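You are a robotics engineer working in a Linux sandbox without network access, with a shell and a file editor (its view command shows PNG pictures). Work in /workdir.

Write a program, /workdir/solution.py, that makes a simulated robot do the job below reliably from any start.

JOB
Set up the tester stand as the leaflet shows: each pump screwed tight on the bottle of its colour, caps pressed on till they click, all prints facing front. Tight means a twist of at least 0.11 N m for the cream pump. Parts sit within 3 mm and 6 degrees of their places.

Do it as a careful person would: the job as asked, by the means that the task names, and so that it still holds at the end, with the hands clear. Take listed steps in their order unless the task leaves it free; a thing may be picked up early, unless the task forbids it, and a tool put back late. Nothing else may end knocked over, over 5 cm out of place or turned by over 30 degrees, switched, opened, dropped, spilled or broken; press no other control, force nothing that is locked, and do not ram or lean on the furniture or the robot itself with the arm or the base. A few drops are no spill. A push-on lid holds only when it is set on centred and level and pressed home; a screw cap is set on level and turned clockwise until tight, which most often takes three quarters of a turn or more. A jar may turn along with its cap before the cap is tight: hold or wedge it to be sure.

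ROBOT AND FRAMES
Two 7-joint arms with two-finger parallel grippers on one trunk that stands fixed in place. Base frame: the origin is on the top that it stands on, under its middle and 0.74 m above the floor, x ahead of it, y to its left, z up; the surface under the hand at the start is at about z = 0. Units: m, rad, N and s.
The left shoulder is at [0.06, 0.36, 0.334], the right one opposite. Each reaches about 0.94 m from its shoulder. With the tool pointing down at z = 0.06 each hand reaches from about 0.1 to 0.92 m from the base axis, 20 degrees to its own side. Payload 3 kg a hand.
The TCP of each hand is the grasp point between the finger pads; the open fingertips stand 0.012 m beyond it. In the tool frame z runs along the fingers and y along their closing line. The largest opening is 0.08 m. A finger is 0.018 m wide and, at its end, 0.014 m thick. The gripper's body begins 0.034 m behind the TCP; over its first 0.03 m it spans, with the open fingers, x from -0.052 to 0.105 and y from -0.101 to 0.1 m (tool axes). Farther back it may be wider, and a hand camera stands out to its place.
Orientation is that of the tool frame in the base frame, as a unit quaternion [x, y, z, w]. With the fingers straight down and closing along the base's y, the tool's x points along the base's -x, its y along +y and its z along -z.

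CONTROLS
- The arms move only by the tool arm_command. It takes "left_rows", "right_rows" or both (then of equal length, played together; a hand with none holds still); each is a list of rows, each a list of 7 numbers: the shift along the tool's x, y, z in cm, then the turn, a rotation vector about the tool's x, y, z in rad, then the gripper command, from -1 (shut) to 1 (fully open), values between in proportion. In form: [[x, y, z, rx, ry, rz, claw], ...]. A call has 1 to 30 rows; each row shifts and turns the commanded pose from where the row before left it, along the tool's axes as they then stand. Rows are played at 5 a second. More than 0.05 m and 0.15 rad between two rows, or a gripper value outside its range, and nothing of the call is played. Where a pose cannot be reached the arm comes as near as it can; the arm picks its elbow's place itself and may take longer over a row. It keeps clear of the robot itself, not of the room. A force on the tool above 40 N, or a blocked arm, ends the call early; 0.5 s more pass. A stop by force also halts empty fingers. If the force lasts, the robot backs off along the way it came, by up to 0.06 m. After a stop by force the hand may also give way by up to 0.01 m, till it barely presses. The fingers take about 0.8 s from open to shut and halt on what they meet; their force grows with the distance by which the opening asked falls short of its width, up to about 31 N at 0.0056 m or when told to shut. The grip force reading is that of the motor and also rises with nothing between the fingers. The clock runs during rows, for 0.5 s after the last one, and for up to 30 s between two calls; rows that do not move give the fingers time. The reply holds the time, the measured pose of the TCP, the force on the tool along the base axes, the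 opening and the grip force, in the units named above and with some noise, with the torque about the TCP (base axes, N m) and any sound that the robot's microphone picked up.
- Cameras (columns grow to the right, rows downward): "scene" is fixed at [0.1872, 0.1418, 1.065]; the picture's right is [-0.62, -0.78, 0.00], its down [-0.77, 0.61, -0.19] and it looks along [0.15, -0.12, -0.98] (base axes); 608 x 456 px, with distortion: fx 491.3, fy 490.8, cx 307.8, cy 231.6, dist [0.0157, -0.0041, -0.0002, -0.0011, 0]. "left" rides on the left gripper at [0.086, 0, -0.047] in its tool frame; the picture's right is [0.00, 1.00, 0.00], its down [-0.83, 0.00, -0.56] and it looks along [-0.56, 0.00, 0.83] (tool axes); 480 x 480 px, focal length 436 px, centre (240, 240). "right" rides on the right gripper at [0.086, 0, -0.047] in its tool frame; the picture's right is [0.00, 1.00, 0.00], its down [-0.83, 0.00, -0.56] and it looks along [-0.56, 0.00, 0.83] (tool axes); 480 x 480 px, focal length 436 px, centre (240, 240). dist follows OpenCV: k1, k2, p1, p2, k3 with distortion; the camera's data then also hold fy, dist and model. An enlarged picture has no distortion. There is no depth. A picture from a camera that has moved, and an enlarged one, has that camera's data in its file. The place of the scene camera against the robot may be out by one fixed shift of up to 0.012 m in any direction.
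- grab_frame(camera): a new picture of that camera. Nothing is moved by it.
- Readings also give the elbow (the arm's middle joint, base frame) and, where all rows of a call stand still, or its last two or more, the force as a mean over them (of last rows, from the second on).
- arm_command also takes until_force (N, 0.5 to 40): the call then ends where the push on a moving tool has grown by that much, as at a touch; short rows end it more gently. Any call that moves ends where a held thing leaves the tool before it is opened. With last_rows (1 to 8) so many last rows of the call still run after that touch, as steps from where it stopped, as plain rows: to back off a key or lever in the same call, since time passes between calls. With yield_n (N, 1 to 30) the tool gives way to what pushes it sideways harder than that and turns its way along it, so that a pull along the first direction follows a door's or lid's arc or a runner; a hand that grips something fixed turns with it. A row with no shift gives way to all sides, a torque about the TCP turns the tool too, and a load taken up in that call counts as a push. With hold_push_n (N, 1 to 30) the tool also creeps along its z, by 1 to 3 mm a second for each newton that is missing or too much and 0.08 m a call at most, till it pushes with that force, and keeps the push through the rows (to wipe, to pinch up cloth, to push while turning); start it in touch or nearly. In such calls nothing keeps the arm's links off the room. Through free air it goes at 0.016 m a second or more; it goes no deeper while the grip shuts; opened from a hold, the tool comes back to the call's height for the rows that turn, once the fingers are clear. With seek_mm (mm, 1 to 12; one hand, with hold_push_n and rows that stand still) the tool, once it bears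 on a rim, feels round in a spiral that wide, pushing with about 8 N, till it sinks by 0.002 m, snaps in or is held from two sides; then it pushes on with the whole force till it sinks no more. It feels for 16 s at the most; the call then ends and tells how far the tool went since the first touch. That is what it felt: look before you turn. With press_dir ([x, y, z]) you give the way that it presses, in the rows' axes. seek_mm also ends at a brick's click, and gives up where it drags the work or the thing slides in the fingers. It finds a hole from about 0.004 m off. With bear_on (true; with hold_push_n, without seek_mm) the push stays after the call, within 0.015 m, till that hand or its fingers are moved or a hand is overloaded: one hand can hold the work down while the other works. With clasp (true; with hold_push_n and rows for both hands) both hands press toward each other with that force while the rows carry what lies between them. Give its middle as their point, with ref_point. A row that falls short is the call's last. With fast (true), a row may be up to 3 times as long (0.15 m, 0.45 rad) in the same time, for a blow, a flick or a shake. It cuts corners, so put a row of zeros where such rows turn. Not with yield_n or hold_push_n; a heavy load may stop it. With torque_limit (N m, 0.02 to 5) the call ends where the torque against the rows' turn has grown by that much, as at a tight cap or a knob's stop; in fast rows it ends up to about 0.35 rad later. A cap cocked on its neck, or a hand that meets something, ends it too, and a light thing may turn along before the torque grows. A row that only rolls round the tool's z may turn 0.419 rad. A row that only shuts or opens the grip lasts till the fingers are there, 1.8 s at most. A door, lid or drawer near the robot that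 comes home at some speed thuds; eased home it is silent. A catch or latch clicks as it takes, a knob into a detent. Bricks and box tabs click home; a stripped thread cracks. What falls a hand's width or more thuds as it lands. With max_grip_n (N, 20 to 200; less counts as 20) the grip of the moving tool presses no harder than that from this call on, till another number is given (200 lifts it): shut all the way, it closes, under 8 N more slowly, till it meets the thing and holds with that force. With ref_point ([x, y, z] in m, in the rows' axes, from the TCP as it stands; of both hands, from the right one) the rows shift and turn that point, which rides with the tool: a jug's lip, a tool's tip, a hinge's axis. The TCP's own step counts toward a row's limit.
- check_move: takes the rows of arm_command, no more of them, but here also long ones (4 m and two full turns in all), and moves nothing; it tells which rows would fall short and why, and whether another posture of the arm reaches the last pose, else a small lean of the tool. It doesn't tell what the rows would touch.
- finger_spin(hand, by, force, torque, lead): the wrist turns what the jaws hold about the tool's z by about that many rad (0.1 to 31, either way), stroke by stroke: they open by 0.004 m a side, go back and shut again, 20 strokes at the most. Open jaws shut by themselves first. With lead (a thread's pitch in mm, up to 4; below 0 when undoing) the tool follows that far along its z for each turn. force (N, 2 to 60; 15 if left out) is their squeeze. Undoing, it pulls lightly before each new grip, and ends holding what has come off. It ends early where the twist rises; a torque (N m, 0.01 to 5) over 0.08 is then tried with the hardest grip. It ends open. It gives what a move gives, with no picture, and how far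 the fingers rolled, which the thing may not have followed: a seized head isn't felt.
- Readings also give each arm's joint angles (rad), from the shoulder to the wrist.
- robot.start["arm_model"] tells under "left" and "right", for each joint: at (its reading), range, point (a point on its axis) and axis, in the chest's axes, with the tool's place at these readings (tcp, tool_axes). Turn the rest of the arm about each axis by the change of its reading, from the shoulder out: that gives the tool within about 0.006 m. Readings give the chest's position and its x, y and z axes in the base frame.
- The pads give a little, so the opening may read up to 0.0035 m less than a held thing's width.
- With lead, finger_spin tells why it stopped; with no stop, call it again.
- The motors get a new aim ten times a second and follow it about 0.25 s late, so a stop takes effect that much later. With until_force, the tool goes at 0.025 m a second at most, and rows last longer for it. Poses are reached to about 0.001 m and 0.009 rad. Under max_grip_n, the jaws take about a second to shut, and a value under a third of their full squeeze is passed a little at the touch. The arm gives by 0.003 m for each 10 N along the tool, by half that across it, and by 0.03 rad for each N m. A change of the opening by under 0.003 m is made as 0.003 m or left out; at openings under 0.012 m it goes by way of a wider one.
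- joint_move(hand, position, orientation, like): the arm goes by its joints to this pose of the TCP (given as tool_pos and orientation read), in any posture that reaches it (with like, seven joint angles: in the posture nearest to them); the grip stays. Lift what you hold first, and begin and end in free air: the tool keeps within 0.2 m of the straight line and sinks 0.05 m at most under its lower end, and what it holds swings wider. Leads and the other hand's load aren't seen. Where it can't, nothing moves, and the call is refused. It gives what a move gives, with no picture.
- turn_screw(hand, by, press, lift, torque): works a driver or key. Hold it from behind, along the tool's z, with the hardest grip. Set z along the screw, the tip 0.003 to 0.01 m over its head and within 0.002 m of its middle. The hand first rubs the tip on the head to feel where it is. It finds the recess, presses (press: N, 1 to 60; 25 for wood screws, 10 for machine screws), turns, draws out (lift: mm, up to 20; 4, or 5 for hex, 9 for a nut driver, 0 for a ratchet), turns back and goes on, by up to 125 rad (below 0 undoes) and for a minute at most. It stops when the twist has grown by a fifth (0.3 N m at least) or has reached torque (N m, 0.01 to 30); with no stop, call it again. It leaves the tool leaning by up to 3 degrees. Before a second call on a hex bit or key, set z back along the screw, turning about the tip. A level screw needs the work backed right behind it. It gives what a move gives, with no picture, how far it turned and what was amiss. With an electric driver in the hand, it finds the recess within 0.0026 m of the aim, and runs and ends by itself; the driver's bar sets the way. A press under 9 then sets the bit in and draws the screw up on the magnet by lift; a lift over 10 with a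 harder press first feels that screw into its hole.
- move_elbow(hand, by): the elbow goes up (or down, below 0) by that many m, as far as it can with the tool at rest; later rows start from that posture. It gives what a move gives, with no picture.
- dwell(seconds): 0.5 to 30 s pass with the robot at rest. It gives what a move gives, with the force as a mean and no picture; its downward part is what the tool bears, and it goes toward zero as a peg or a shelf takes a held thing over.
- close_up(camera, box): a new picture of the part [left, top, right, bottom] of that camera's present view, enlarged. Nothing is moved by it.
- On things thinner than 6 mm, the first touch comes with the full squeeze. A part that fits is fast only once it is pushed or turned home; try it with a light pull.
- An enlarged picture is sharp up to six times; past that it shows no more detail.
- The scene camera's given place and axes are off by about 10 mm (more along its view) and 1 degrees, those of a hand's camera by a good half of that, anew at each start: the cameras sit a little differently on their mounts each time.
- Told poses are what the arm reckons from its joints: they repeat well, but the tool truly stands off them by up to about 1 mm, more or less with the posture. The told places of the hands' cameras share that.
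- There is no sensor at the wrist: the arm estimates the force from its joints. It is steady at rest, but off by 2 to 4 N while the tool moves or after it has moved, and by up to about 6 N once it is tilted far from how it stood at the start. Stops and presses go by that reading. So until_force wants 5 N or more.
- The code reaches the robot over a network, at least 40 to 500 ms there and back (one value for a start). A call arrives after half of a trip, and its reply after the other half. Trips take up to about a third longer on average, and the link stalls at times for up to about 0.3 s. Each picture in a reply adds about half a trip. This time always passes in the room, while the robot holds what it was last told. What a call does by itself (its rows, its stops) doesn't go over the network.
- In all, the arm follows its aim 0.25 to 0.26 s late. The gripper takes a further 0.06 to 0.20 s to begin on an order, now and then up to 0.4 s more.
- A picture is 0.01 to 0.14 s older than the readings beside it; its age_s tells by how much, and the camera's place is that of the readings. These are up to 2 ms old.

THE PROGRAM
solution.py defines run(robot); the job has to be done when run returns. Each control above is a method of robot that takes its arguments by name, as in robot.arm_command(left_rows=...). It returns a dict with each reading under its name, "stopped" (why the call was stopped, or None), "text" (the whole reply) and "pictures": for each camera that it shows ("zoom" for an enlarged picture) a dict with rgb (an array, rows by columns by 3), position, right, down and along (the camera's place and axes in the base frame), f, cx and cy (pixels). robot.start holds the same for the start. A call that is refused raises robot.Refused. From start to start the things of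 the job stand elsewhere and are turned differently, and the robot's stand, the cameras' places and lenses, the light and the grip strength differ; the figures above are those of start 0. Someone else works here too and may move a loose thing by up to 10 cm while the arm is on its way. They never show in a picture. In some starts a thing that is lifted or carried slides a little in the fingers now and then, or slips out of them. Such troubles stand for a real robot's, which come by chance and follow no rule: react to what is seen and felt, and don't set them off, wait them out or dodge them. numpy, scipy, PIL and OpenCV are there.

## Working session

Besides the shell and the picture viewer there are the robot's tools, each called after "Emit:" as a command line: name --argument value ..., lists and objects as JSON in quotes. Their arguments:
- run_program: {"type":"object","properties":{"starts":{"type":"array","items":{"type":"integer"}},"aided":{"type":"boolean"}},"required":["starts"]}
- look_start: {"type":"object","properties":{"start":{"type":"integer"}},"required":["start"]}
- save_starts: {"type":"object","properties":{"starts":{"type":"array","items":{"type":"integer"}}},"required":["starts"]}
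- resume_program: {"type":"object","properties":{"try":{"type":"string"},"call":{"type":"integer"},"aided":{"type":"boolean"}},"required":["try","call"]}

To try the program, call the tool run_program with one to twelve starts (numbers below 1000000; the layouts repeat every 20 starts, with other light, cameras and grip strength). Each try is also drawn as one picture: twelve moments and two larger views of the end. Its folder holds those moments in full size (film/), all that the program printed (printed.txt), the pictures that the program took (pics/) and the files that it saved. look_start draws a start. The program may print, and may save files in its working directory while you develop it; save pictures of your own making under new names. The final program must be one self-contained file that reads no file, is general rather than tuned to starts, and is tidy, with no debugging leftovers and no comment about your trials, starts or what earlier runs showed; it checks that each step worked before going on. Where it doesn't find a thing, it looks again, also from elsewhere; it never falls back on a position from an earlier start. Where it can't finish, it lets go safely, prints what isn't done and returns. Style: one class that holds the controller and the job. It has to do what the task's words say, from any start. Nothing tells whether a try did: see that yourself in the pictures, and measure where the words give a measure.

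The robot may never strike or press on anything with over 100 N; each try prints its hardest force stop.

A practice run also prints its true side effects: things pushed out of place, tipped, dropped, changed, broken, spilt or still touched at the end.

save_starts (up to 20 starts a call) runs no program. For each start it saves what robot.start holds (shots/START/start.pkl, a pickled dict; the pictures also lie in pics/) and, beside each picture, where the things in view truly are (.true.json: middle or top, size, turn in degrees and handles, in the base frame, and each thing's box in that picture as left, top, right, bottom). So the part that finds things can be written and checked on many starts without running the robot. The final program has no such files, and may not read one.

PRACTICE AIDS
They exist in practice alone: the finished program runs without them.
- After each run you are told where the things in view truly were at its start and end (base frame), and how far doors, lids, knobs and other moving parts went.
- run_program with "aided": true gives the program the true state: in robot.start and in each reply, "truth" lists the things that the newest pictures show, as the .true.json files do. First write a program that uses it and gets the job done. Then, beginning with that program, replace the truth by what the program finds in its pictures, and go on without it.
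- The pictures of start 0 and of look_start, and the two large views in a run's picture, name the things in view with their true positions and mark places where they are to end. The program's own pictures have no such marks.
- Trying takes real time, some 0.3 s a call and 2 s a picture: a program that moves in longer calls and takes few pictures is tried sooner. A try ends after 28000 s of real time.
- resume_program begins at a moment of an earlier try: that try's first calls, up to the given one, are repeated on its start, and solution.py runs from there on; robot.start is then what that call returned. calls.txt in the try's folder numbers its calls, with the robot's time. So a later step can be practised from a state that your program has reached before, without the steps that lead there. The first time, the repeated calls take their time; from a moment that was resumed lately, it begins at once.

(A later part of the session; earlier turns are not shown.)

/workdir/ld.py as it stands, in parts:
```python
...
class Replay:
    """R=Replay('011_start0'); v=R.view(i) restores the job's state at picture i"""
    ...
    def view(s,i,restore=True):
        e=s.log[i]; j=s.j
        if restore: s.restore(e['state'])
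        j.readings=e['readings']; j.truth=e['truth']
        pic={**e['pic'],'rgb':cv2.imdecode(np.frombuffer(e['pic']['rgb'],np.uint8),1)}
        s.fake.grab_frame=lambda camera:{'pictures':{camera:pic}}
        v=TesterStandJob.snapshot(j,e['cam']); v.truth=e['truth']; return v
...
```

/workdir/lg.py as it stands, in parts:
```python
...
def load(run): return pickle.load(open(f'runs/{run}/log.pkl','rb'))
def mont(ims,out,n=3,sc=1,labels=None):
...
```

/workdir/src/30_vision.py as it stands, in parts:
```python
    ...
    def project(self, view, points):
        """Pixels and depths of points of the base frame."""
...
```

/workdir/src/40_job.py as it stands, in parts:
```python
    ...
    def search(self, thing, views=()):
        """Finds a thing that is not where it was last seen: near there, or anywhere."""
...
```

```bash
cd /workdir; cat > crops.py <<'E'
from ld import *
import re
def drops(kind):
    for f in sorted(glob.glob('runs/018*/notes.txt')):
        run=f.split('/')[1]; R=None
        for l in open(f):
            m=re.search(r'DROP (.*) h .*\[(.*)\] (\d+) (\S+) pics (\d+) (\d+)',l)
            if m and kind in m[1]:
                R=R or Replay(run); yield run,R,m[1],np.array(eval(m[2])),int(m[3]),float(m[4]),range(int(m[5]),int(m[6]))
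def crop(j,v,c,size,im=None,out=160):
    u,d=j.project(v,c); h=size*v.focal[0]/d/2; s=out/2/h
    return cv2.warpAffine(np.clip(v.raw,0,255).astype(np.uint8) if im is None else im,np.array([[s,0,out/2-s*u[0]],[0,s,out/2-s*u[1]]]),(out,out),flags=cv2.INTER_CUBIC)
if __name__=='__main__':
    ims=[];lab=[]
    for kind,size in(('cap',.06),('pump',.13)):
        for run,R,name,c,tilt,yaw,idx in drops(kind):
            if tilt>20:
                for i in (list(idx)+[idx[-1]]*3)[:4]: v=R.view(i); ims.append(crop(R.j,v,c,size)); lab.append(f'{run[9:]} {i}')
    lg.mont(ims,'pics/a.png',8,1.15,lab)
E
python crops.py
```

```text
(no output)
```

View /workdir/pics/a.png

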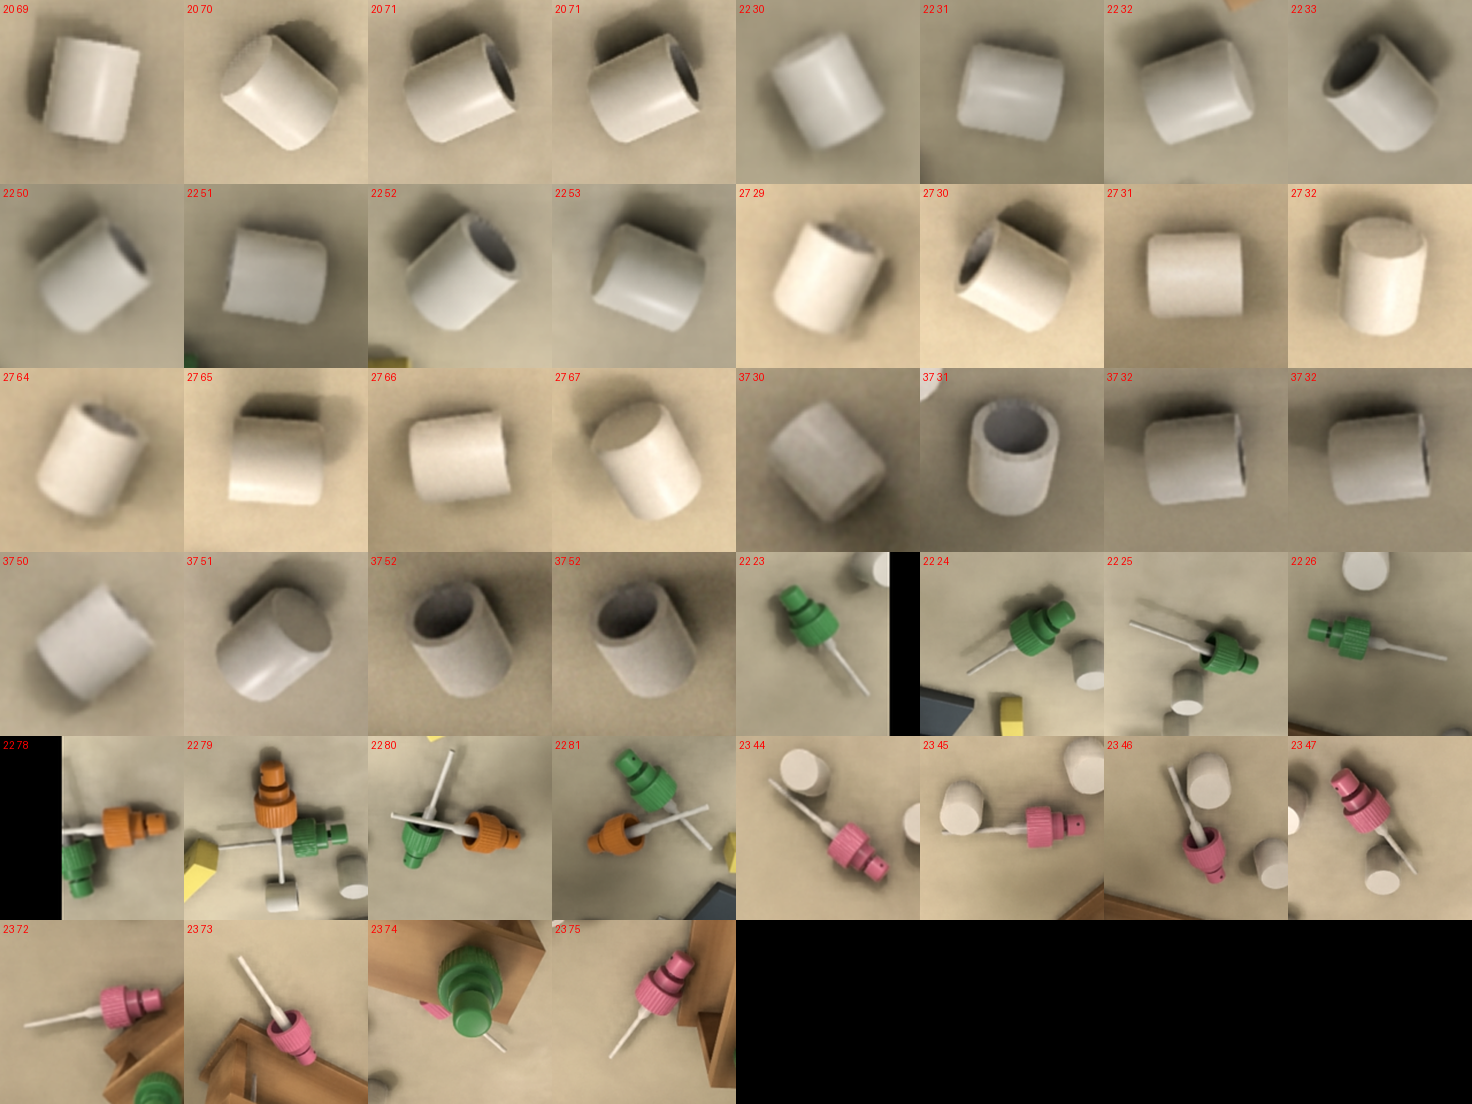

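```bash
cd /workdir; python - <<'E'
from ld import *
F=pickle.load(open('faces.pkl','rb'))
def ink(a,zs):
    b=a[[int((26-z)*2) for z in zs],28:213:2,1].astype(np.float32)
    d=cv2.GaussianBlur(b,(0,1),.8,sigmaY=0,borderType=cv2.BORDER_REFLECT)-cv2.GaussianBlur(b,(0,1),4,borderType=cv2.BORDER_REFLECT)
    return np.median(abs(d)/b)
for side in (0,1):
    print(side,' '.join(f"{f*.3/d:.2f}:{ink(a,(14,15.5,17))*100:.1f}/{ink(a,(7,8.5,10))*100:.1f}/{ink(a,(16,17.5,19))*100:.1f}/{ink(a,(9,10.5,12))*100:.1f}" for run,i,s,f,d,a in sorted(F,key=lambda r:r[3]/r[4]) if s==side))
E
```

```text
0 0.15:0.9/3.7/0.5/1.9 0.18:6.6/0.8/7.0/1.4 0.18:5.1/0.7/4.9/1.4 0.20:5.6/1.0/4.5/1.9 0.21:3.4/0.4/2.9/0.8 0.24:7.8/0.9/7.5/1.6 0.28:7.6/0.8/7.9/1.5 0.29:5.6/0.6/5.6/1.7 0.31:5.5/0.7/5.6/1.7 0.33:10.5/1.1/10.2/1.7 0.47:8.7/0.8/8.8/1.2 0.53:7.7/0.5/7.9/1.0 0.54:8.3/0.6/8.1/1.1 0.58:10.5/0.4/10.1/1.2 0.59:11.6/0.6/10.5/1.5 0.64:11.0/0.9/13.2/1.2 0.65:13.4/0.4/11.9/0.9 0.68:11.9/0.3/13.1/0.5 0.79:12.8/0.4/13.8/1.3 1.22:16.8/0.6/19.0/1.1
1 0.07:0.5/0.5/0.6/0.4 0.13:0.5/1.0/0.6/0.8 0.17:0.5/0.7/0.6/0.5 0.18:0.8/1.0/0.8/1.0 0.19:0.5/0.6/0.6/0.6 0.19:0.4/0.5/0.4/0.6 0.21:0.9/0.7/0.8/0.7 0.22:0.7/0.7/0.8/0.7 0.23:0.9/1.2/0.9/1.1 0.23:0.9/1.0/0.9/0.9 0.23:0.5/0.8/0.6/0.6 0.24:0.3/0.4/0.3/0.3 0.24:0.7/1.0/0.6/0.9 0.31:0.4/0.5/0.4/0.4 0.31:0.4/0.6/0.5/0.4 0.33:1.1/1.4/1.2/1.4 0.34:0.9/0.9/0.9/0.7 0.34:0.5/0.5/0.4/0.5 0.36:0.3/0.3/0.3/0.3 0.37:0.6/0.5/0.6/0.5 0.37:0.5/0.6/0.6/0.6 0.38:0.5/0.8/0.4/0.6 0.38:0.6/0.7/0.5/0.7 0.38:0.5/0.6/0.4/0.6 0.38:0.6/0.6/0.5/0.6 0.39:0.2/0.2/0.2/0.2 0.43:0.3/0.3/0.3/0.2 0.43:0.2/0.2/0.2/0.2 0.46:0.5/0.6/0.5/0.6 0.47:0.9/1.2/0.9/1.0 0.59:0.6/0.8/0.7/0.8 0.61:0.5/0.5/0.5/0.5 0.61:0.4/0.5/0.5/0.4 0.62:0.3/0.2/0.3/0.2 0.62:0.3/0.3/0.3/0.3 0.77:0.8/0.8/0.8/0.8 0.78:0.4/0.5/0.4/0.5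 0.80:0.5/0.5/0.5/0.5 0.85:0.9/1.1/0.8/1.1 0.88:0.2/0.2/0.2/0.2 0.92:0.3/0.4/0.3/0.4 0.92:0.5/0.5/0.5/0.5
```

```bash
cd /workdir; ls; wc -l src/*.py dev.py; cat src/10_head.py src/20_robot.py
```

```text
__pycache__
base_dev.py
build.sh
col.py
crops.py
dev.py
ev.py
faces.pkl
fit0.npy
fitstand.py
ih.py
kin_dev.py
ld.py
lg.py
meas.py
mont.py
o1.txt
o2.txt
pics
pv.py
r_drop.py
r_full.py
r_shelf.py
r_survey.py
room.py
runs
rv.py
shots
shp.py
shp1.py
shp2.py
shp3.py
solution.py
src
src_017
start0
survey.py
t.py
t1.py
t10.py
t11.py
t12.py
t13.py
t14.py
t15.py
t16.py
t17.py
t18.py
t2.py
t3.py
t4.py
t5.py
t6.py
t7.py
t8.py
t9.py
t_models.py
tk.py
vis.py
x1.py
x2.py
xh.py
  248 src/10_head.py
  417 src/20_robot.py
  509 src/30_vision.py
  463 src/40_job.py
   72 dev.py
 1709 total
"""Sets up the hand-cream tester stand in the order of its leaflet.

Every part is found in the hand cameras by fitting a model of its shape, and is
measured again in the fingers before it is set in. Poses are 4 x 4 matrices in
the base frame. A part's own frame has its origin under its middle, z up and
its print toward -y; the stand's frame has y toward the wall.
"""
from contextlib import contextmanager, suppress
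from functools import partial
from itertools import islice, product
from types import SimpleNamespace as Record

import cv2
import numpy as np
from scipy.sparse.csgraph import dijkstra
from scipy.spatial.distance import cdist
from scipy.spatial.transform import Rotation

HANDS = ("left", "right")
COLOURS = ("green", "pink", "orange")  # from the left, as the leaflet shows them
MM = 0.001
DEGREE = np.pi / 180


def frame(place=(0, 0, 0), turn=(0, 0, 0)):
    """A pose from a place and a rotation vector."""
    pose = np.eye(4)
    pose[:3, :3] = Rotation.from_rotvec(turn).as_matrix()
    pose[:3, 3] = place
    return pose


def shift(x=0.0, y=0.0, z=0.0):
    return frame((x, y, z))


def spin(x=0.0, y=0.0, z=0.0):
    return frame(turn=(x, y, z))


def inverse(pose):
    return np.linalg.inv(pose)


def apply(pose, points):
    return points @ np.swapaxes(pose[..., :3, :3], -1, -2) + pose[..., None, :3, 3]


def turn_of(pose):
    return Rotation.from_matrix(pose[..., :3, :3]).as_rotvec()


def yaw_of(pose):
    return np.arctan2(pose[1, 0], pose[0, 0])


def tilt_of(pose):
    return np.arccos(np.clip(pose[2, 2], -1, 1))


def length(vectors):
    return np.linalg.norm(vectors, axis=-1)


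def unit(vectors):
    return vectors / (length(vectors)[..., None] + 1e-12)


def ramp(value, low, high):
    return np.clip((value - low) / (high - low), 0, 1)


def grid(xs, ys, zs, radius=0.0):
    """Balls (x, y, z, radius) on a grid; mm in, m out."""
    return np.array([(*point, radius) for point in product(xs, ys, zs)], float) * MM


def box(half_x, half_y, low, high, x=0.0, y=0.0):
    """The two far corners of a box; mm in, m out."""
    return np.array([(x - half_x, y - half_y, low), (x + half_x, y + half_y, high)]) * MM


def rounded(corners, radius):
    """Points whose hull is the box with its edges rounded by radius (mm)."""
    ways = unit(np.array([w for w in product((0, 0.5, 1), repeat=3) if max(w) == 1]))
    middle, half = corners.mean(0), (corners[1] - corners[0]) / 2 - radius * MM
    return np.concatenate([middle + np.array(sign) * (half + ways * radius * MM)
                           for sign in product((-1, 1), repeat=3)])


def circle(radius, z, count=32):
    angle = np.linspace(0, 2 * np.pi, count, endpoint=False)
    return np.stack([radius * np.cos(angle), radius * np.sin(angle), np.full(count, z)], 1) * MM


def drum(radius, low, high, bevel=0.0):
    """Points whose hull is an upright cylinder with a bevelled top (mm)."""
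    return np.concatenate([circle(radius, low), circle(radius, high - bevel),
                           circle(radius - bevel, high)])


def rim(corners):
    """The top edge of a box, as a loop of points."""
    (x0, y0, _), (x1, y1, z) = corners
    return np.array([(x0, y0, z), (x1, y0, z), (x1, y1, z), (x0, y1, z)])


def strokes(loop, facing, step=5, closed=True):
    """Rows of (point, direction, facing) along a line of points; step in mm."""
    rows = []
    for start, end in zip(loop, np.roll(loop, -1, 0) if closed else loop[1:]):
        count = max(1, int(length(end - start) / (step * MM)))
        parts = (np.arange(count) + 1) / (count + 1)
        rows += [(start + (end - start) * part, unit(end - start), facing) for part in parts]
    return np.array(rows)


def shape(hulls, boxes, lines=(), rests=(np.eye(4),), turns=1, shades=(), patches=None):
    """A part's model: convex pieces for its outline, boxes for clearance and hiding, lines
    that show on it, the ways it can rest, how many yaws to try, boxes for what stands on it,
    and the pieces that show its colour, if not all do."""
    points = np.concatenate(patches or hulls or boxes)
    extent = np.ptp(points, axis=0)
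    return Record(hulls=hulls, boxes=np.array(boxes), rests=rests, turns=turns,
                  shades=np.reshape(shades, (-1, 2, 3)), patches=patches or hulls, round=turns == 1 and bool(hulls),
                  lines=np.concatenate(lines) if lines else np.zeros((0, 3, 3)),
                  middle=points.min(0) + extent / 2, size=length(extent), area=np.prod(np.sort(extent)[1:]))


def stand_shape():
    wells = [(x, 0, 24.5, 18.5, 27.6, 21.6, 36) for x in (-85, 0, 85)]
    wells += [(0, -54, 62, 12, 64.6, 14.6, 20), (0, 60, 102, 3.8, 106.6, 8.4, 34)]
    plate = box(135, 75, 0, 12)
    hulls, boxes, lines = [rounded(plate, 2)], [plate], []
    for x, y, in_x, in_y, out_x, out_y, top in wells:
        outer = box(out_x, out_y, 12, top, x, y)
        hulls.append(rounded(outer, 0))
        lines += [strokes(rim(outer), UP), strokes(rim(box(in_x, in_y, 12, top, x, y)), UP)]
        for side in (-1, 1):
            boxes.append(box((out_x - in_x) / 2, out_y, 0, top, x + side * (out_x + in_x) / 2, y))
            boxes.append(box(out_x, (out_y - in_y) / 2, 0, top, x, y + side * (out_y + in_y) / 2))
    return shape(hulls, boxes, lines, turns=9)


def about(axis, angles):
    """Rotation matrices about one axis."""
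    angles, cross = np.asarray(angles, float)[..., None, None], np.cross(np.eye(3), axis)
    return np.eye(3) + np.sin(angles) * cross + (1 - np.cos(angles)) * (cross @ cross)


def turned(rotations, vectors):
    return np.einsum("...ij,...j->...i", rotations, vectors)


def undone(rotations):
    return np.swapaxes(rotations, -1, -2)


def angle_about(axis, source, target):
    """The turn about an axis that takes source toward target."""
    return np.arctan2(np.cross(source, target) @ axis,
                      (source * target).sum(-1) - (source @ axis) * (target @ axis))


def two_angles(outer, inner, source, target, sign):
    """The turns about two square axes that take source to target, and whether they exist."""
    first, second = target @ outer, source @ inner
    rest = (source * source).sum(-1) - first ** 2 - second ** 2
    between = (first[..., None] * outer + second[..., None] * inner
               + (sign * np.sqrt(np.maximum(rest, 0)))[..., None] * np.cross(outer, inner))
    return angle_about(outer, between, target), angle_about(inner, source, between), rest >= 0


def pointing(yaw, pitch=0.0):
    """The tool pointing down, its camera toward yaw + 180 degrees; a pitch above 0
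    swings the fingers away from the camera's side."""
    return spin(z=yaw) @ spin(y=np.pi - pitch)


UP = np.array([0.0, 0, 1])
QUARTER = np.pi / 2
RACK = [box(90, 35, 0, 8), box(84, 22, 66, 74), box(4, 22, 8, 66, -80), box(4, 22, 8, 66, 80)]
REST = [box(110, 30, 0, 8), box(106.6, 8.4, 8, 32)]
PUMP = [drum(14, 0, 16, 0.5), drum(10, 16, 24, 1), drum(7.4, 24, 40, 1.3)]
SHAPES = {
    "stand": stand_shape(),
    "shelf": shape([], [box(303, 115, 119, 142, y=318), box(1500, 50, 0, 1500, y=470)]),
    "leaflet": shape([], [box(258, 6, 0, 315)]),
    "rest": shape([rounded(part, 0.5) for part in REST], REST, turns=9, shades=[box(100, 2, 32, 188)]),
    "rack": shape([rounded(part, 1) for part in RACK], RACK, turns=9, shades=[box(69, 14, 74, 114)]),
    "bottle": shape([rounded(box(21.9, 15.9, -0.3, 82.2), 5.2), np.vstack([drum(9.8, 82, 92), circle(9, 95)])],
                    [box(22, 16, 0, 82), box(10, 10, 82, 95)],
                    [strokes(circle(7.5, 95, 24), UP)], turns=7),
    "pump": shape(PUMP + [drum(1.9, -60.5, 0), np.vstack([drum(4, -10, 0), circle(1.9, -16)])],
                  [box(14, 14, 0, 16), box(10, 10, 16, 24), box(7.5, 7.5, 24, 40), box(2, 2, -60, 0)],
                  patches=PUMP),
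    "cap": shape([drum(13.5, 0, 29, 1.3)], [box(13.5, 13.5, 0, 29)], patches=[drum(13.5, 24, 29, 1.3)]),
    "block": shape([rounded(box(60, 10, 0, 26), 1)], [box(60, 10, 0, 26)], turns=11),
    "card": shape([rounded(box(100, 2, 0, 180), 0)], [box(100, 2, 0, 180)], rests=(), turns=2),
}
HOLDERS = {"pump": ("rack", [shift(x, 0, 0.074) for x in (-0.055, 0, 0.055)]),
           "card": ("rest", [shift(z=0.008)])}
PRINTS = {"bottle": grid(range(-14, 15, 4), [-16], range(34, 70, 4)),
          "block": grid(range(-46, 47, 2), [-10], range(9, 19, 2)),
          "card": grid(range(-90, 91, 10), [-2], range(124, 176, 10))}
LOOSE = (0.03, 0.03, 1e-6, 1e-6, 1e-6, 0.5)  # how far a fit may shift and turn a standing thing
NEAR = (0.005, 0.005, 1e-6, 1e-6, 1e-6, 0.1)
LEVEL = (0.002, 0.002, 1e-6, 1e-6, 1e-6, 1e-6)
LEANING = (0.001, 0.0003, 1e-6, 0.02, 1e-6, 0.002)
EDGE_ERROR = 0.0003  # how far glints may move all edges of a thing in or out
MOUNT_ERROR, ARM_ERROR = np.repeat([0.007, 0.007], 3), np.repeat([0.0005, 0.001], 3)

# The hand without its fingers, as balls in the tool frame.
HAND = np.concatenate([
    grid((-9, 9), range(-95, 96, 10), [-43], 9), grid((-9, 9), range(-92, 93, 13), [-60], 12),
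    grid([0], range(-80, 81, 20), [-88], 25), grid([-38], (-5, 5), (-57, -70), 16),
    grid([60], [0], [-85], 20), grid([0], [0], (-135, -175), 50),
    grid([0], (-78, 72), [-135], 28), grid([92], [0], [-64], 32)])
POLE = np.concatenate([
    grid((-85, -40, 0, 45), [0], [100], 55), grid([0], [0], [35], 70),
    np.linspace((-0.008, 0, 0.1, 0.04), (-0.19, 0, 1.0, 0.04), 18)])
CAMERA_PLACE, CAMERA_PITCH = np.array([0.086, 0, -0.047]), 34 * DEGREE
OPEN = 0.08


def handling(grips, pitches, clear, hover, spare, rests_at=0):
    """How a kind of part is handled (mm, degrees): its grips as (x, height, yaw), how the hand
    may lean, how far it must be lifted, the height over its seat at which it is last measured,
    how far each finger opens there, and how far over its seat it first comes to rest."""
    return Record(grips=grips, pitches=pitches, clear=clear * MM, hover=hover * MM, spare=spare * MM,
                  rests_at=rests_at * MM)


HANDLING = {
    "bottle": handling([(0, 72, yaw) for yaw in (0, 90, 180, 270)], (0, 15, 30, 45, 60), 55, 30, 5),
    "pump": handling([(0, 14.5, 0)], (0, 15, 25, 35, 45), 90, 80, 7, 8),
    "cap": handling([(0, 20, 0)], (0, 15, 30, 45), 50, 30, 8, 1.8),
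    "block": handling([(x, 26, yaw) for x in (-42.5, 42.5, 0) for yaw in (0, 180)], (0, 15, 30, 45), 75, 14, 3),
    "card": handling([(x, 170, yaw) for x in (0, -30, 30, -55, 55, -80, 80) for yaw in (0, 180)],
                     (0, 15), 55, 30, 1.7),
}
HIGH = 0.135  # a lift that clears all that stands on the table but the card
IN_HAND = (0.004, 0.001, 0.004, 0.004, 0.08, 0.004)  # how a held part may slide, in the tool's axes
# The finished bottles leave the hand no room over the price slot, so the block goes in
# leaning on its front edge and tips back when it is let go.
BLOCK_LEAN = shift(y=-0.0082) @ spin(x=20 * DEGREE) @ shift(y=0.01)
PITCH_OF_THREAD, TWIST, STROKE = 3.0, 0.18, 2.3  # mm, N m, rad
TRIES = 5


class Setback(Exception):
    """A step did not work out; it may be tried again."""


class NoWay(Setback):
    """No plan was found; nothing has moved."""


class TesterStandJob:
    """The controller of both arms and the job."""

    def __init__(self, robot):
        self.robot = robot
        self.readings = robot.start
        self.arms = {hand: self.model_arm(hand) for hand in HANDS}
        self.mount = {camera: np.eye(4) for camera in (*HANDS, "scene")}
        self.table_colour = {}
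        self.random = np.random.default_rng(1)
        self.things = {}
        for kind, colour in (("stand", "slate"), ("shelf", None), ("leaflet", None), ("rack", "wood"),
                             ("rest", "wood"), ("card", "teal"), ("block", "yellow")):
            self.add_thing(kind, kind, colour)
        for colour in COLOURS:
            self.add_thing(f"{colour} bottle", "bottle", colour)
            self.add_thing(f"{colour} pump", "pump", colour)
        for number in (1, 2, 3):
            self.add_thing(f"cap {number}", "cap", "white")
        self.stand = self.things["stand"]
        self.active, self.clicked = None, False
        self.floor = 0.19  # the arms keep above the tallest part till the table is surveyed

    def add_thing(self, name, kind, colour):
        self.things[name] = Record(name=name, kind=kind, colour=colour, shape=SHAPES[kind],
                                   pose=None, last_seen=None, placed=False, front=0.0)

    # The arms' geometry

    def model_arm(self, hand):
        """An arm's joints at the start, and balls round its links with 15 mm to spare."""
        start = self.robot.start
        model = start["arm_model"][hand]
        chest = shift(*start["chest position"])
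        points, axes = apply(chest, np.array(model["point"])), unit(np.array(model["axis"]))
        tool = chest @ frame(model["tcp"], turn_of(np.array(model["tool_axes"]).T))
        shoulder, _, upper, elbow, wrist, _, flange = points
        back, up = unit(axes[4] * (axes[4] @ (elbow - wrist))), -tool[:3, 2]
        bulge = unit(np.cross(up, flange - wrist)) * -np.sign(shoulder[1])
        balls = [(0, shoulder * [1, 1, z], 0.072) for z in (0.25, 0.45, 0.68)]
        balls += [(0, shoulder * [1, 1, 0] - [back_by, 0, -0.01], 0.09) for back_by in (0.015, 0.07)]
        balls += [(1, shoulder + axes[1] * side, 0.07) for side in (-0.06, 0.06)]
        balls += [(2, shoulder + (upper - shoulder) * part, 0.062) for part in (0.3, 0.55, 0.8)]
        balls += [(3, elbow + axes[3] * side, 0.062) for side in (-0.055, 0.055)]
        balls += [(4, wrist + back * way, 0.062) for way in (0.3, 0.23)]
        balls += [(5, wrist + back * way + bulge * out, 0.045)
                  for way, out in ((0.17, 0.04), (0.115, 0.07), (0.06, 0.08), (0, 0.08))]
        balls += [(6, wrist + bulge * 0.01, 0.058)]
        balls += [(6, flange + up * way, 0.05) for way in (0.1, 0.145)]
        return Record(hand=hand, zero=np.array(model["at"]), limits=np.array(model["range"]),
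                      points=points, axes=axes, tool=tool, base=shoulder * [1, 1, 0],
                      links=np.array([ball[0] for ball in balls]),
                      centres=np.array([ball[1] for ball in balls]),
                      radii=np.array([ball[2] for ball in balls]) + 0.015,
                      opening=OPEN, load=None, grasp=None, firm_grasp=None, held_width=0.0, park=None,
                      above=None, visited=[], shunned=[], refused=[])
< truncated lines 385-460 >
...o(radii, centres.shape[:-1]).ravel()
        gaps = np.minimum(points[:, 2] - radii - floor, within)
        held = [arm.load for arm in self.arms.values()]
        for thing in self.things.values():
            if thing.pose is None or any(thing is spared for spared in (*skip, *held)):
                continue
            local, boxes = (points - thing.pose[:3, 3]) @ thing.pose[:3, :3], thing.shape.boxes
            if thing.shape.round:
                local = np.column_stack([length(local[:, :2]), 0 * radii, local[:, 2]])
            outside = np.maximum(boxes[:, 0].min(0) - local, local - boxes[:, 1].max(0)).max(1)
            near = np.flatnonzero(outside - radii < within)
            local = local[near, None]
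            apart = length(np.maximum(np.maximum(boxes[:, 0] - local, local - boxes[:, 1]), 0))
            gaps[near] = np.minimum(gaps[near], apart.min(1, initial=1) - radii[near])
        return gaps.reshape(centres.shape[:-1])

    def hand_gaps(self, poses, carried, skip=()):
        return self.room_gaps(apply(poses, carried[:, :3]), carried[:, 3], skip, self.floor)

    def clearance(self, arm, postures, carried, skip=(), partner=None):
        """The least gap of each posture to the room and the robot. partner is the other
        arm's posture, if not its present one."""
        other = self.other(arm)
        centres, radii = self.arm_balls(arm, postures, carried)
        links = np.append(arm.links, np.full(len(carried), 7))
        moving, outer, inner = links >= 2, links >= 6, links <= 2
        moved = centres[:, moving]
        gaps = self.room_gaps(moved, radii[moving], skip, self.floor).min(1)
        fixed, sizes = self.arm_balls(other, self.posture(other) if partner is None else partner,
                                      self.carried_by(other))
        boom = np.linspace(POLE[-1, :3], self.robot.start["pictures"]["scene"]["position"], 6)
        fixed = np.vstack([fixed, POLE[:, :3], boom])
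        sizes = np.concatenate([sizes + 0.007, POLE[:, 3], np.full(len(boom), 0.08)])
        points = moved.reshape(-1, 3)
        near = (np.maximum(points.min(0) - fixed, fixed - points.max(0)).max(1) - sizes) < 0.13
        apart = (cdist(points, fixed[near]) - sizes[near]).min(1, initial=1)
        gaps = np.minimum(gaps, (apart.reshape(len(postures), -1) - radii[moving]).min(1))
        for first, second, spare in ((outer, inner, 0.01), (links == 7, (links == 4) | (links == 3), 0.0)):
            apart = length(centres[:, first, None] - centres[:, None, second])
            gaps = np.minimum(gaps, (apart - radii[first, None] - radii[second]).min((1, 2)) + spare)
        return gaps

    # Readings and plain moves

    def call(self, control, **arguments):
        """Calls the robot, and keeps track of what the hands hold."""
        reply = getattr(self.robot, control)(**arguments)
        if "left_tool_pos" in reply:
            self.readings = reply
        self.clicked |= "snap" in (reply.get("heard") or "")
        for arm in self.arms.values():
            if arm.load:
                thing = arm.load
                thing.pose = self.tool(arm) @ inverse(arm.grasp)
                if "left the tool" in (reply.get("stopped") or "") or self.width(arm) < 0.9 * arm.held_width - 0.002:
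                    arm.load = None
                    self.lose(thing)
                    raise Setback(f"the {thing.name} slipped out of the fingers")
        return reply

    def lose(self, thing):
        """Forgets a thing's pose, but not where to look for it."""
        if thing.pose is not None:
            thing.last_seen = self.middle(thing) * [1, 1, 0]
        thing.pose, thing.placed = None, False

    def tool(self, arm):
        return frame(self.readings[f"{arm.hand}_tool_pos"],
                     Rotation.from_quat(self.readings[f"{arm.hand}_orientation"]).as_rotvec())

    def posture(self, arm):
        return np.array(self.readings[f"{arm.hand}_joint angles"])

    def width(self, arm):
        return self.readings[f"{arm.hand}_gripper_width"]

    def play(self, arm, steps, **options):
        """Plays rows of a shift (m) and a turn, in the tool's axes."""
        claw = float(np.clip(2 * arm.opening / OPEN - 1, -1, 1))
        rows = [[*map(float, np.multiply(step, [100] * 3 + [1] * 3)), claw] for step in steps]
        for first in range(0, len(rows), 30):
            reply = self.call("arm_command", **{f"{arm.hand}_rows": rows[first:first + 30]}, **options)
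            if reply["stopped"]:
                break
        return reply

    def steps_to(self, arm, pose, stride):
        start = self.tool(arm)
        way, turn = pose[:3, 3] - start[:3, 3], turn_of(inverse(start) @ pose)
        count = int(max(length(way) / stride, length(turn) / 0.12)) + 1
        return [np.append(way @ (start @ spin(*turn * index / count))[:3, :3], turn) / count
                for index in range(count)]

    def glide(self, arm, pose, stride=0.02, touch=None):
        """Moves the tool in a straight line; with touch, till it meets that force.
        Tells whether it was stopped."""
        options = {"until_force": touch} if touch else {}
        return bool(self.play(arm, self.steps_to(arm, pose, stride) + [np.zeros(6)], **options)["stopped"])

    def settle(self, arm, pose, point=np.zeros(3)):
        """Moves to a pose close by, till a point of the tool frame is right where it belongs."""
        for tries in range(4):
            miss = length(apply(pose, point[None]) - apply(self.tool(arm), point[None]))[0]
            if miss < (0.0006 if tries < 3 else 0.003):
                return
            self.glide(arm, pose)
        arm.shunned.append(self.posture(arm))
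        raise Setback(f"the {arm.hand} arm falls {miss / MM:.0f} mm short of its aim")

    def set_fingers(self, arm, opening):
        arm.opening = opening
        self.play(arm, [np.zeros(6)])

    def rise(self, arm, height):
        self.glide(arm, shift(z=height) @ self.tool(arm))

    # Planning

    def strain(self, arm, postures):
        """How awkward postures are: near their limits, twisted, far from the present one,
        or like one that led to trouble."""
        room = np.minimum(postures - arm.limits[:, 0], arm.limits[:, 1] - postures)
        return (1.5 * np.exp(-room / 0.15).sum(-1) + 0.25 * postures[:, 2] ** 2 + 0.15 * postures[:, 4] ** 2
                + 0.15 * abs(postures - self.posture(arm)) @ [1, 1, 1, 1, 1, 1, 0.4]
                + sum(4 * np.exp(-length(postures - other) ** 2) for other in arm.shunned))

    def best_posture(self, arm, poses, carried, skip=(), partner=None, extra=None):
        """The least awkward posture at the first pose from which the arm follows the others
        clear of everything, as (cost, posture). extra adds to the cost of postures."""
        tracks = []
        for pose in poses:
            postures = self.postures_for(arm, pose)
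            if not len(postures):
                return None
            if tracks:
                apart = cdist(tracks[-1], postures)
                keep = apart.min(1) < 0.65
                tracks = [track[keep] for track in tracks]
                postures = postures[apart.argmin(1)[keep]]
            tracks.append(postures)
        costs = np.mean([self.strain(arm, track) for track in tracks], 0)
        costs = costs + (extra(tracks[0]) if extra else 0)
        order = np.argsort(costs)
        for batch in (order[:16:2], order[16::4][:24]):
            if not len(batch):
                break
            gaps = self.clearance(arm, tracks[0][batch], carried, skip, partner)
            fits = gaps > 0.008
            total = costs[batch] + 30 * np.maximum(0.03 - gaps, 0)
            for track in tracks[1:]:
                gaps = self.clearance(arm, track[batch], self.hand_balls(OPEN)[-5:-1], skip, partner)
                fits &= gaps > 0.002
                total += 30 * np.maximum(0.02 - gaps, 0)
            if fits.any():
                best = np.where(fits, total, np.inf).argmin()
                return total[best], tracks[0][batch[best]]
        return None

    def leg_is_clear(self, arm, start, goal, carried, margins, margin, lean):
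        """Whether a move by the joints keeps its margin, which tapers to what its ends have."""
        if any(length(np.array([start, goal]) - leg).max() < 0.4 for leg in arm.refused):
            return False
        travel = abs(goal - start) @ [0.6, 0.6, 0.4, 0.5, 0.25, 0.3, 0.15]
        parts = np.linspace(0, 1, int(travel / 0.03) + 3)
        postures = start + parts[:, None] * (goal - start)
        if arm.load and ((self.tool_at(arm, postures) @ inverse(arm.grasp))[:, 2, 2] < lean).any():
            return False
        need = np.minimum(margin, np.minimum(margins[0] + 3 * margin * parts * travel,
                                             margins[1] + 3 * margin * (1 - parts) * travel)) - 0.003
        return all((self.clearance(arm, postures[some], carried) >= need[some]).all()
                   for some in (slice(1, None, 3), slice(0, None, 3), slice(2, None, 3)))

    def waypoints(self, arm, start, goal, scatter):
        """Postures worth passing through between two others."""
        found = arm.visited[-12:]
        for end in (start, goal):
            pose = self.tool_at(arm, end)
            inward = unit((arm.base - pose[:3, 3]) * [1, 1, 0])
            for up, back in ((0.07, 0), (0.16, 0), (0.1, 0.12), (0.1, -0.12), (0.28, 0)):
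                postures = self.postures_for(arm, shift(*up * UP + back * inward) @ pose)
                if len(postures):
                    found.append(postures[length(postures - end).argmin()])
        for part in (0, 0.3, 0.5, 0.7, 1):
            blend = start + part * (goal - start)
            for shoulder, elbow in ((-0.3, 2.2), (-0.7, 2.4), (-1.2, 2.3), (0.0, 1.7)):
                found.append(np.array([blend[0] + blend[2], shoulder, 0, elbow,
                                       0, np.pi - elbow - shoulder, blend[6]]))
        found = np.array(found)
        strays = found[self.random.integers(len(found), size=scatter)]
        found = np.vstack([found, strays + self.random.normal(0, 0.45, strays.shape)])
        return np.clip(found, arm.limits[:, 0] + 0.12, arm.limits[:, 1] - 0.12)

    def route(self, arm, goal):
        """Postures that lead to the goal clear of everything; legs are checked as needed."""
        start, carried = self.posture(arm), self.carried_by(arm)
        ends = np.array([start, goal])
        lean = (self.tool_at(arm, ends) @ inverse(arm.grasp))[:, 2, 2].min() - 0.25 if arm.load else -1
        if self.leg_is_clear(arm, start, goal, carried, self.clearance(arm, ends, carried), 0.025, lean):
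            return [goal]
        for scatter, margin in ((0, 0.025), (60, 0.025), (60, 0.014), (200, 0.008)):
            nodes = np.vstack([ends, self.waypoints(arm, start, goal, scatter)])
            margins = self.clearance(arm, nodes, carried)
            keep = (margins > min(0.8 * margin, *margins[:2])) | (np.arange(len(nodes)) < 2)
            nodes, margins = nodes[keep], margins[keep]
            costs, clear = cdist(nodes, nodes) + 0.5, set()
            for _ in range(150):
                before = dijkstra(costs, indices=1, return_predecessors=True)[1]
                path = [0]
                while path[-1] > -1 and path[-1] != 1:
                    path.append(before[path[-1]])
                if path[-1] != 1:
                    break
                for leg in zip(path, path[1:]):
                    if leg in clear or self.leg_is_clear(arm, *nodes[list(leg)], carried,
                                                         margins[list(leg)], margin, lean):
                        clear.add(leg)
                    else:
                        costs[leg] = costs[leg[::-1]] = 0
                        break
                else:
                    return list(nodes[path[1:]])
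        arm.shunned.append(goal)
        raise NoWay(f"the {arm.hand} arm finds no clear way")

    def swing(self, arm, goal, depth=0):
        """One leg of a route, in pieces that stay near a straight line; tells whether the robot
        took it. With a load, it passes its wrist's singularity only in short pieces."""
        start = self.posture(arm)
        poses = self.tool_at(arm, np.linspace(start, goal, 9))
        places = poses[:, :3, 3]
        if depth > 2 or (length(places - np.linspace(places[0], places[-1], 9)).max() < 0.15
                         and places[:, 2].min() > min(places[[0, -1], 2]) - 0.035):
            try:
                reply = self.call("joint_move", hand=arm.hand, position=places[-1].tolist(),
                                  orientation=Rotation.from_matrix(poses[-1, :3, :3]).as_quat().tolist(),
                                  like=goal.tolist())
                if reply["stopped"]:
                    arm.refused.append(np.array([start, goal]))
                    raise Setback(f"the {arm.hand} arm was stopped on its way: {reply['stopped']}")
                return True
            except self.robot.Refused:
                if depth > 2 or not arm.load or min(start[5], goal[5]) > 0.4:
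                    return False
        return self.swing(arm, (start + goal) / 2, depth + 1) and self.swing(arm, goal, depth + 1)

    def travel(self, arm, goal):
        """Brings an arm to a posture, by another route where a leg is refused."""
        for _ in range(4):
            for posture in self.route(arm, goal) if abs(goal - self.posture(arm)).max() > 0.02 else ():
                arm.above = None
                arm.visited.append(self.posture(arm))
                if not self.swing(arm, posture):
                    arm.refused.append(np.array([self.posture(arm), posture]))
                    break
            else:
                arm.above = self.tool(arm)
                return
        arm.shunned.append(goal)
        raise NoWay(f"the {arm.hand} arm's moves are refused")

    def parking(self, arm):
        """A posture out of the other arm's way: swung out to its own side, or else folded."""
        if arm.park is None:
            postures = np.array([(swing, shoulder, 0, elbow, 0, np.pi - elbow - shoulder, 0)
                                 for swing, shoulder, elbow in ((-1.6, -0.55, 2.4), (0, -1.15, 2.35),
                                                                (0.3, -1.15, 2.35), (-1.6, -1.15, 2.35))])
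            gaps = self.clearance(arm, postures, self.hand_balls(OPEN), partner=postures[0])
            arm.park = postures[np.minimum(gaps, 0.045).argmax()]
        return arm.park

    def take_turn(self, arm, posture):
        """Gets the other arm out of the way and brings this one to a posture."""
        other, self.active = self.other(arm), arm
        if not other.load and abs(self.parking(other) - self.posture(other)).max() > 0.15:
            self.travel(other, self.parking(other))
        self.travel(arm, posture)
```

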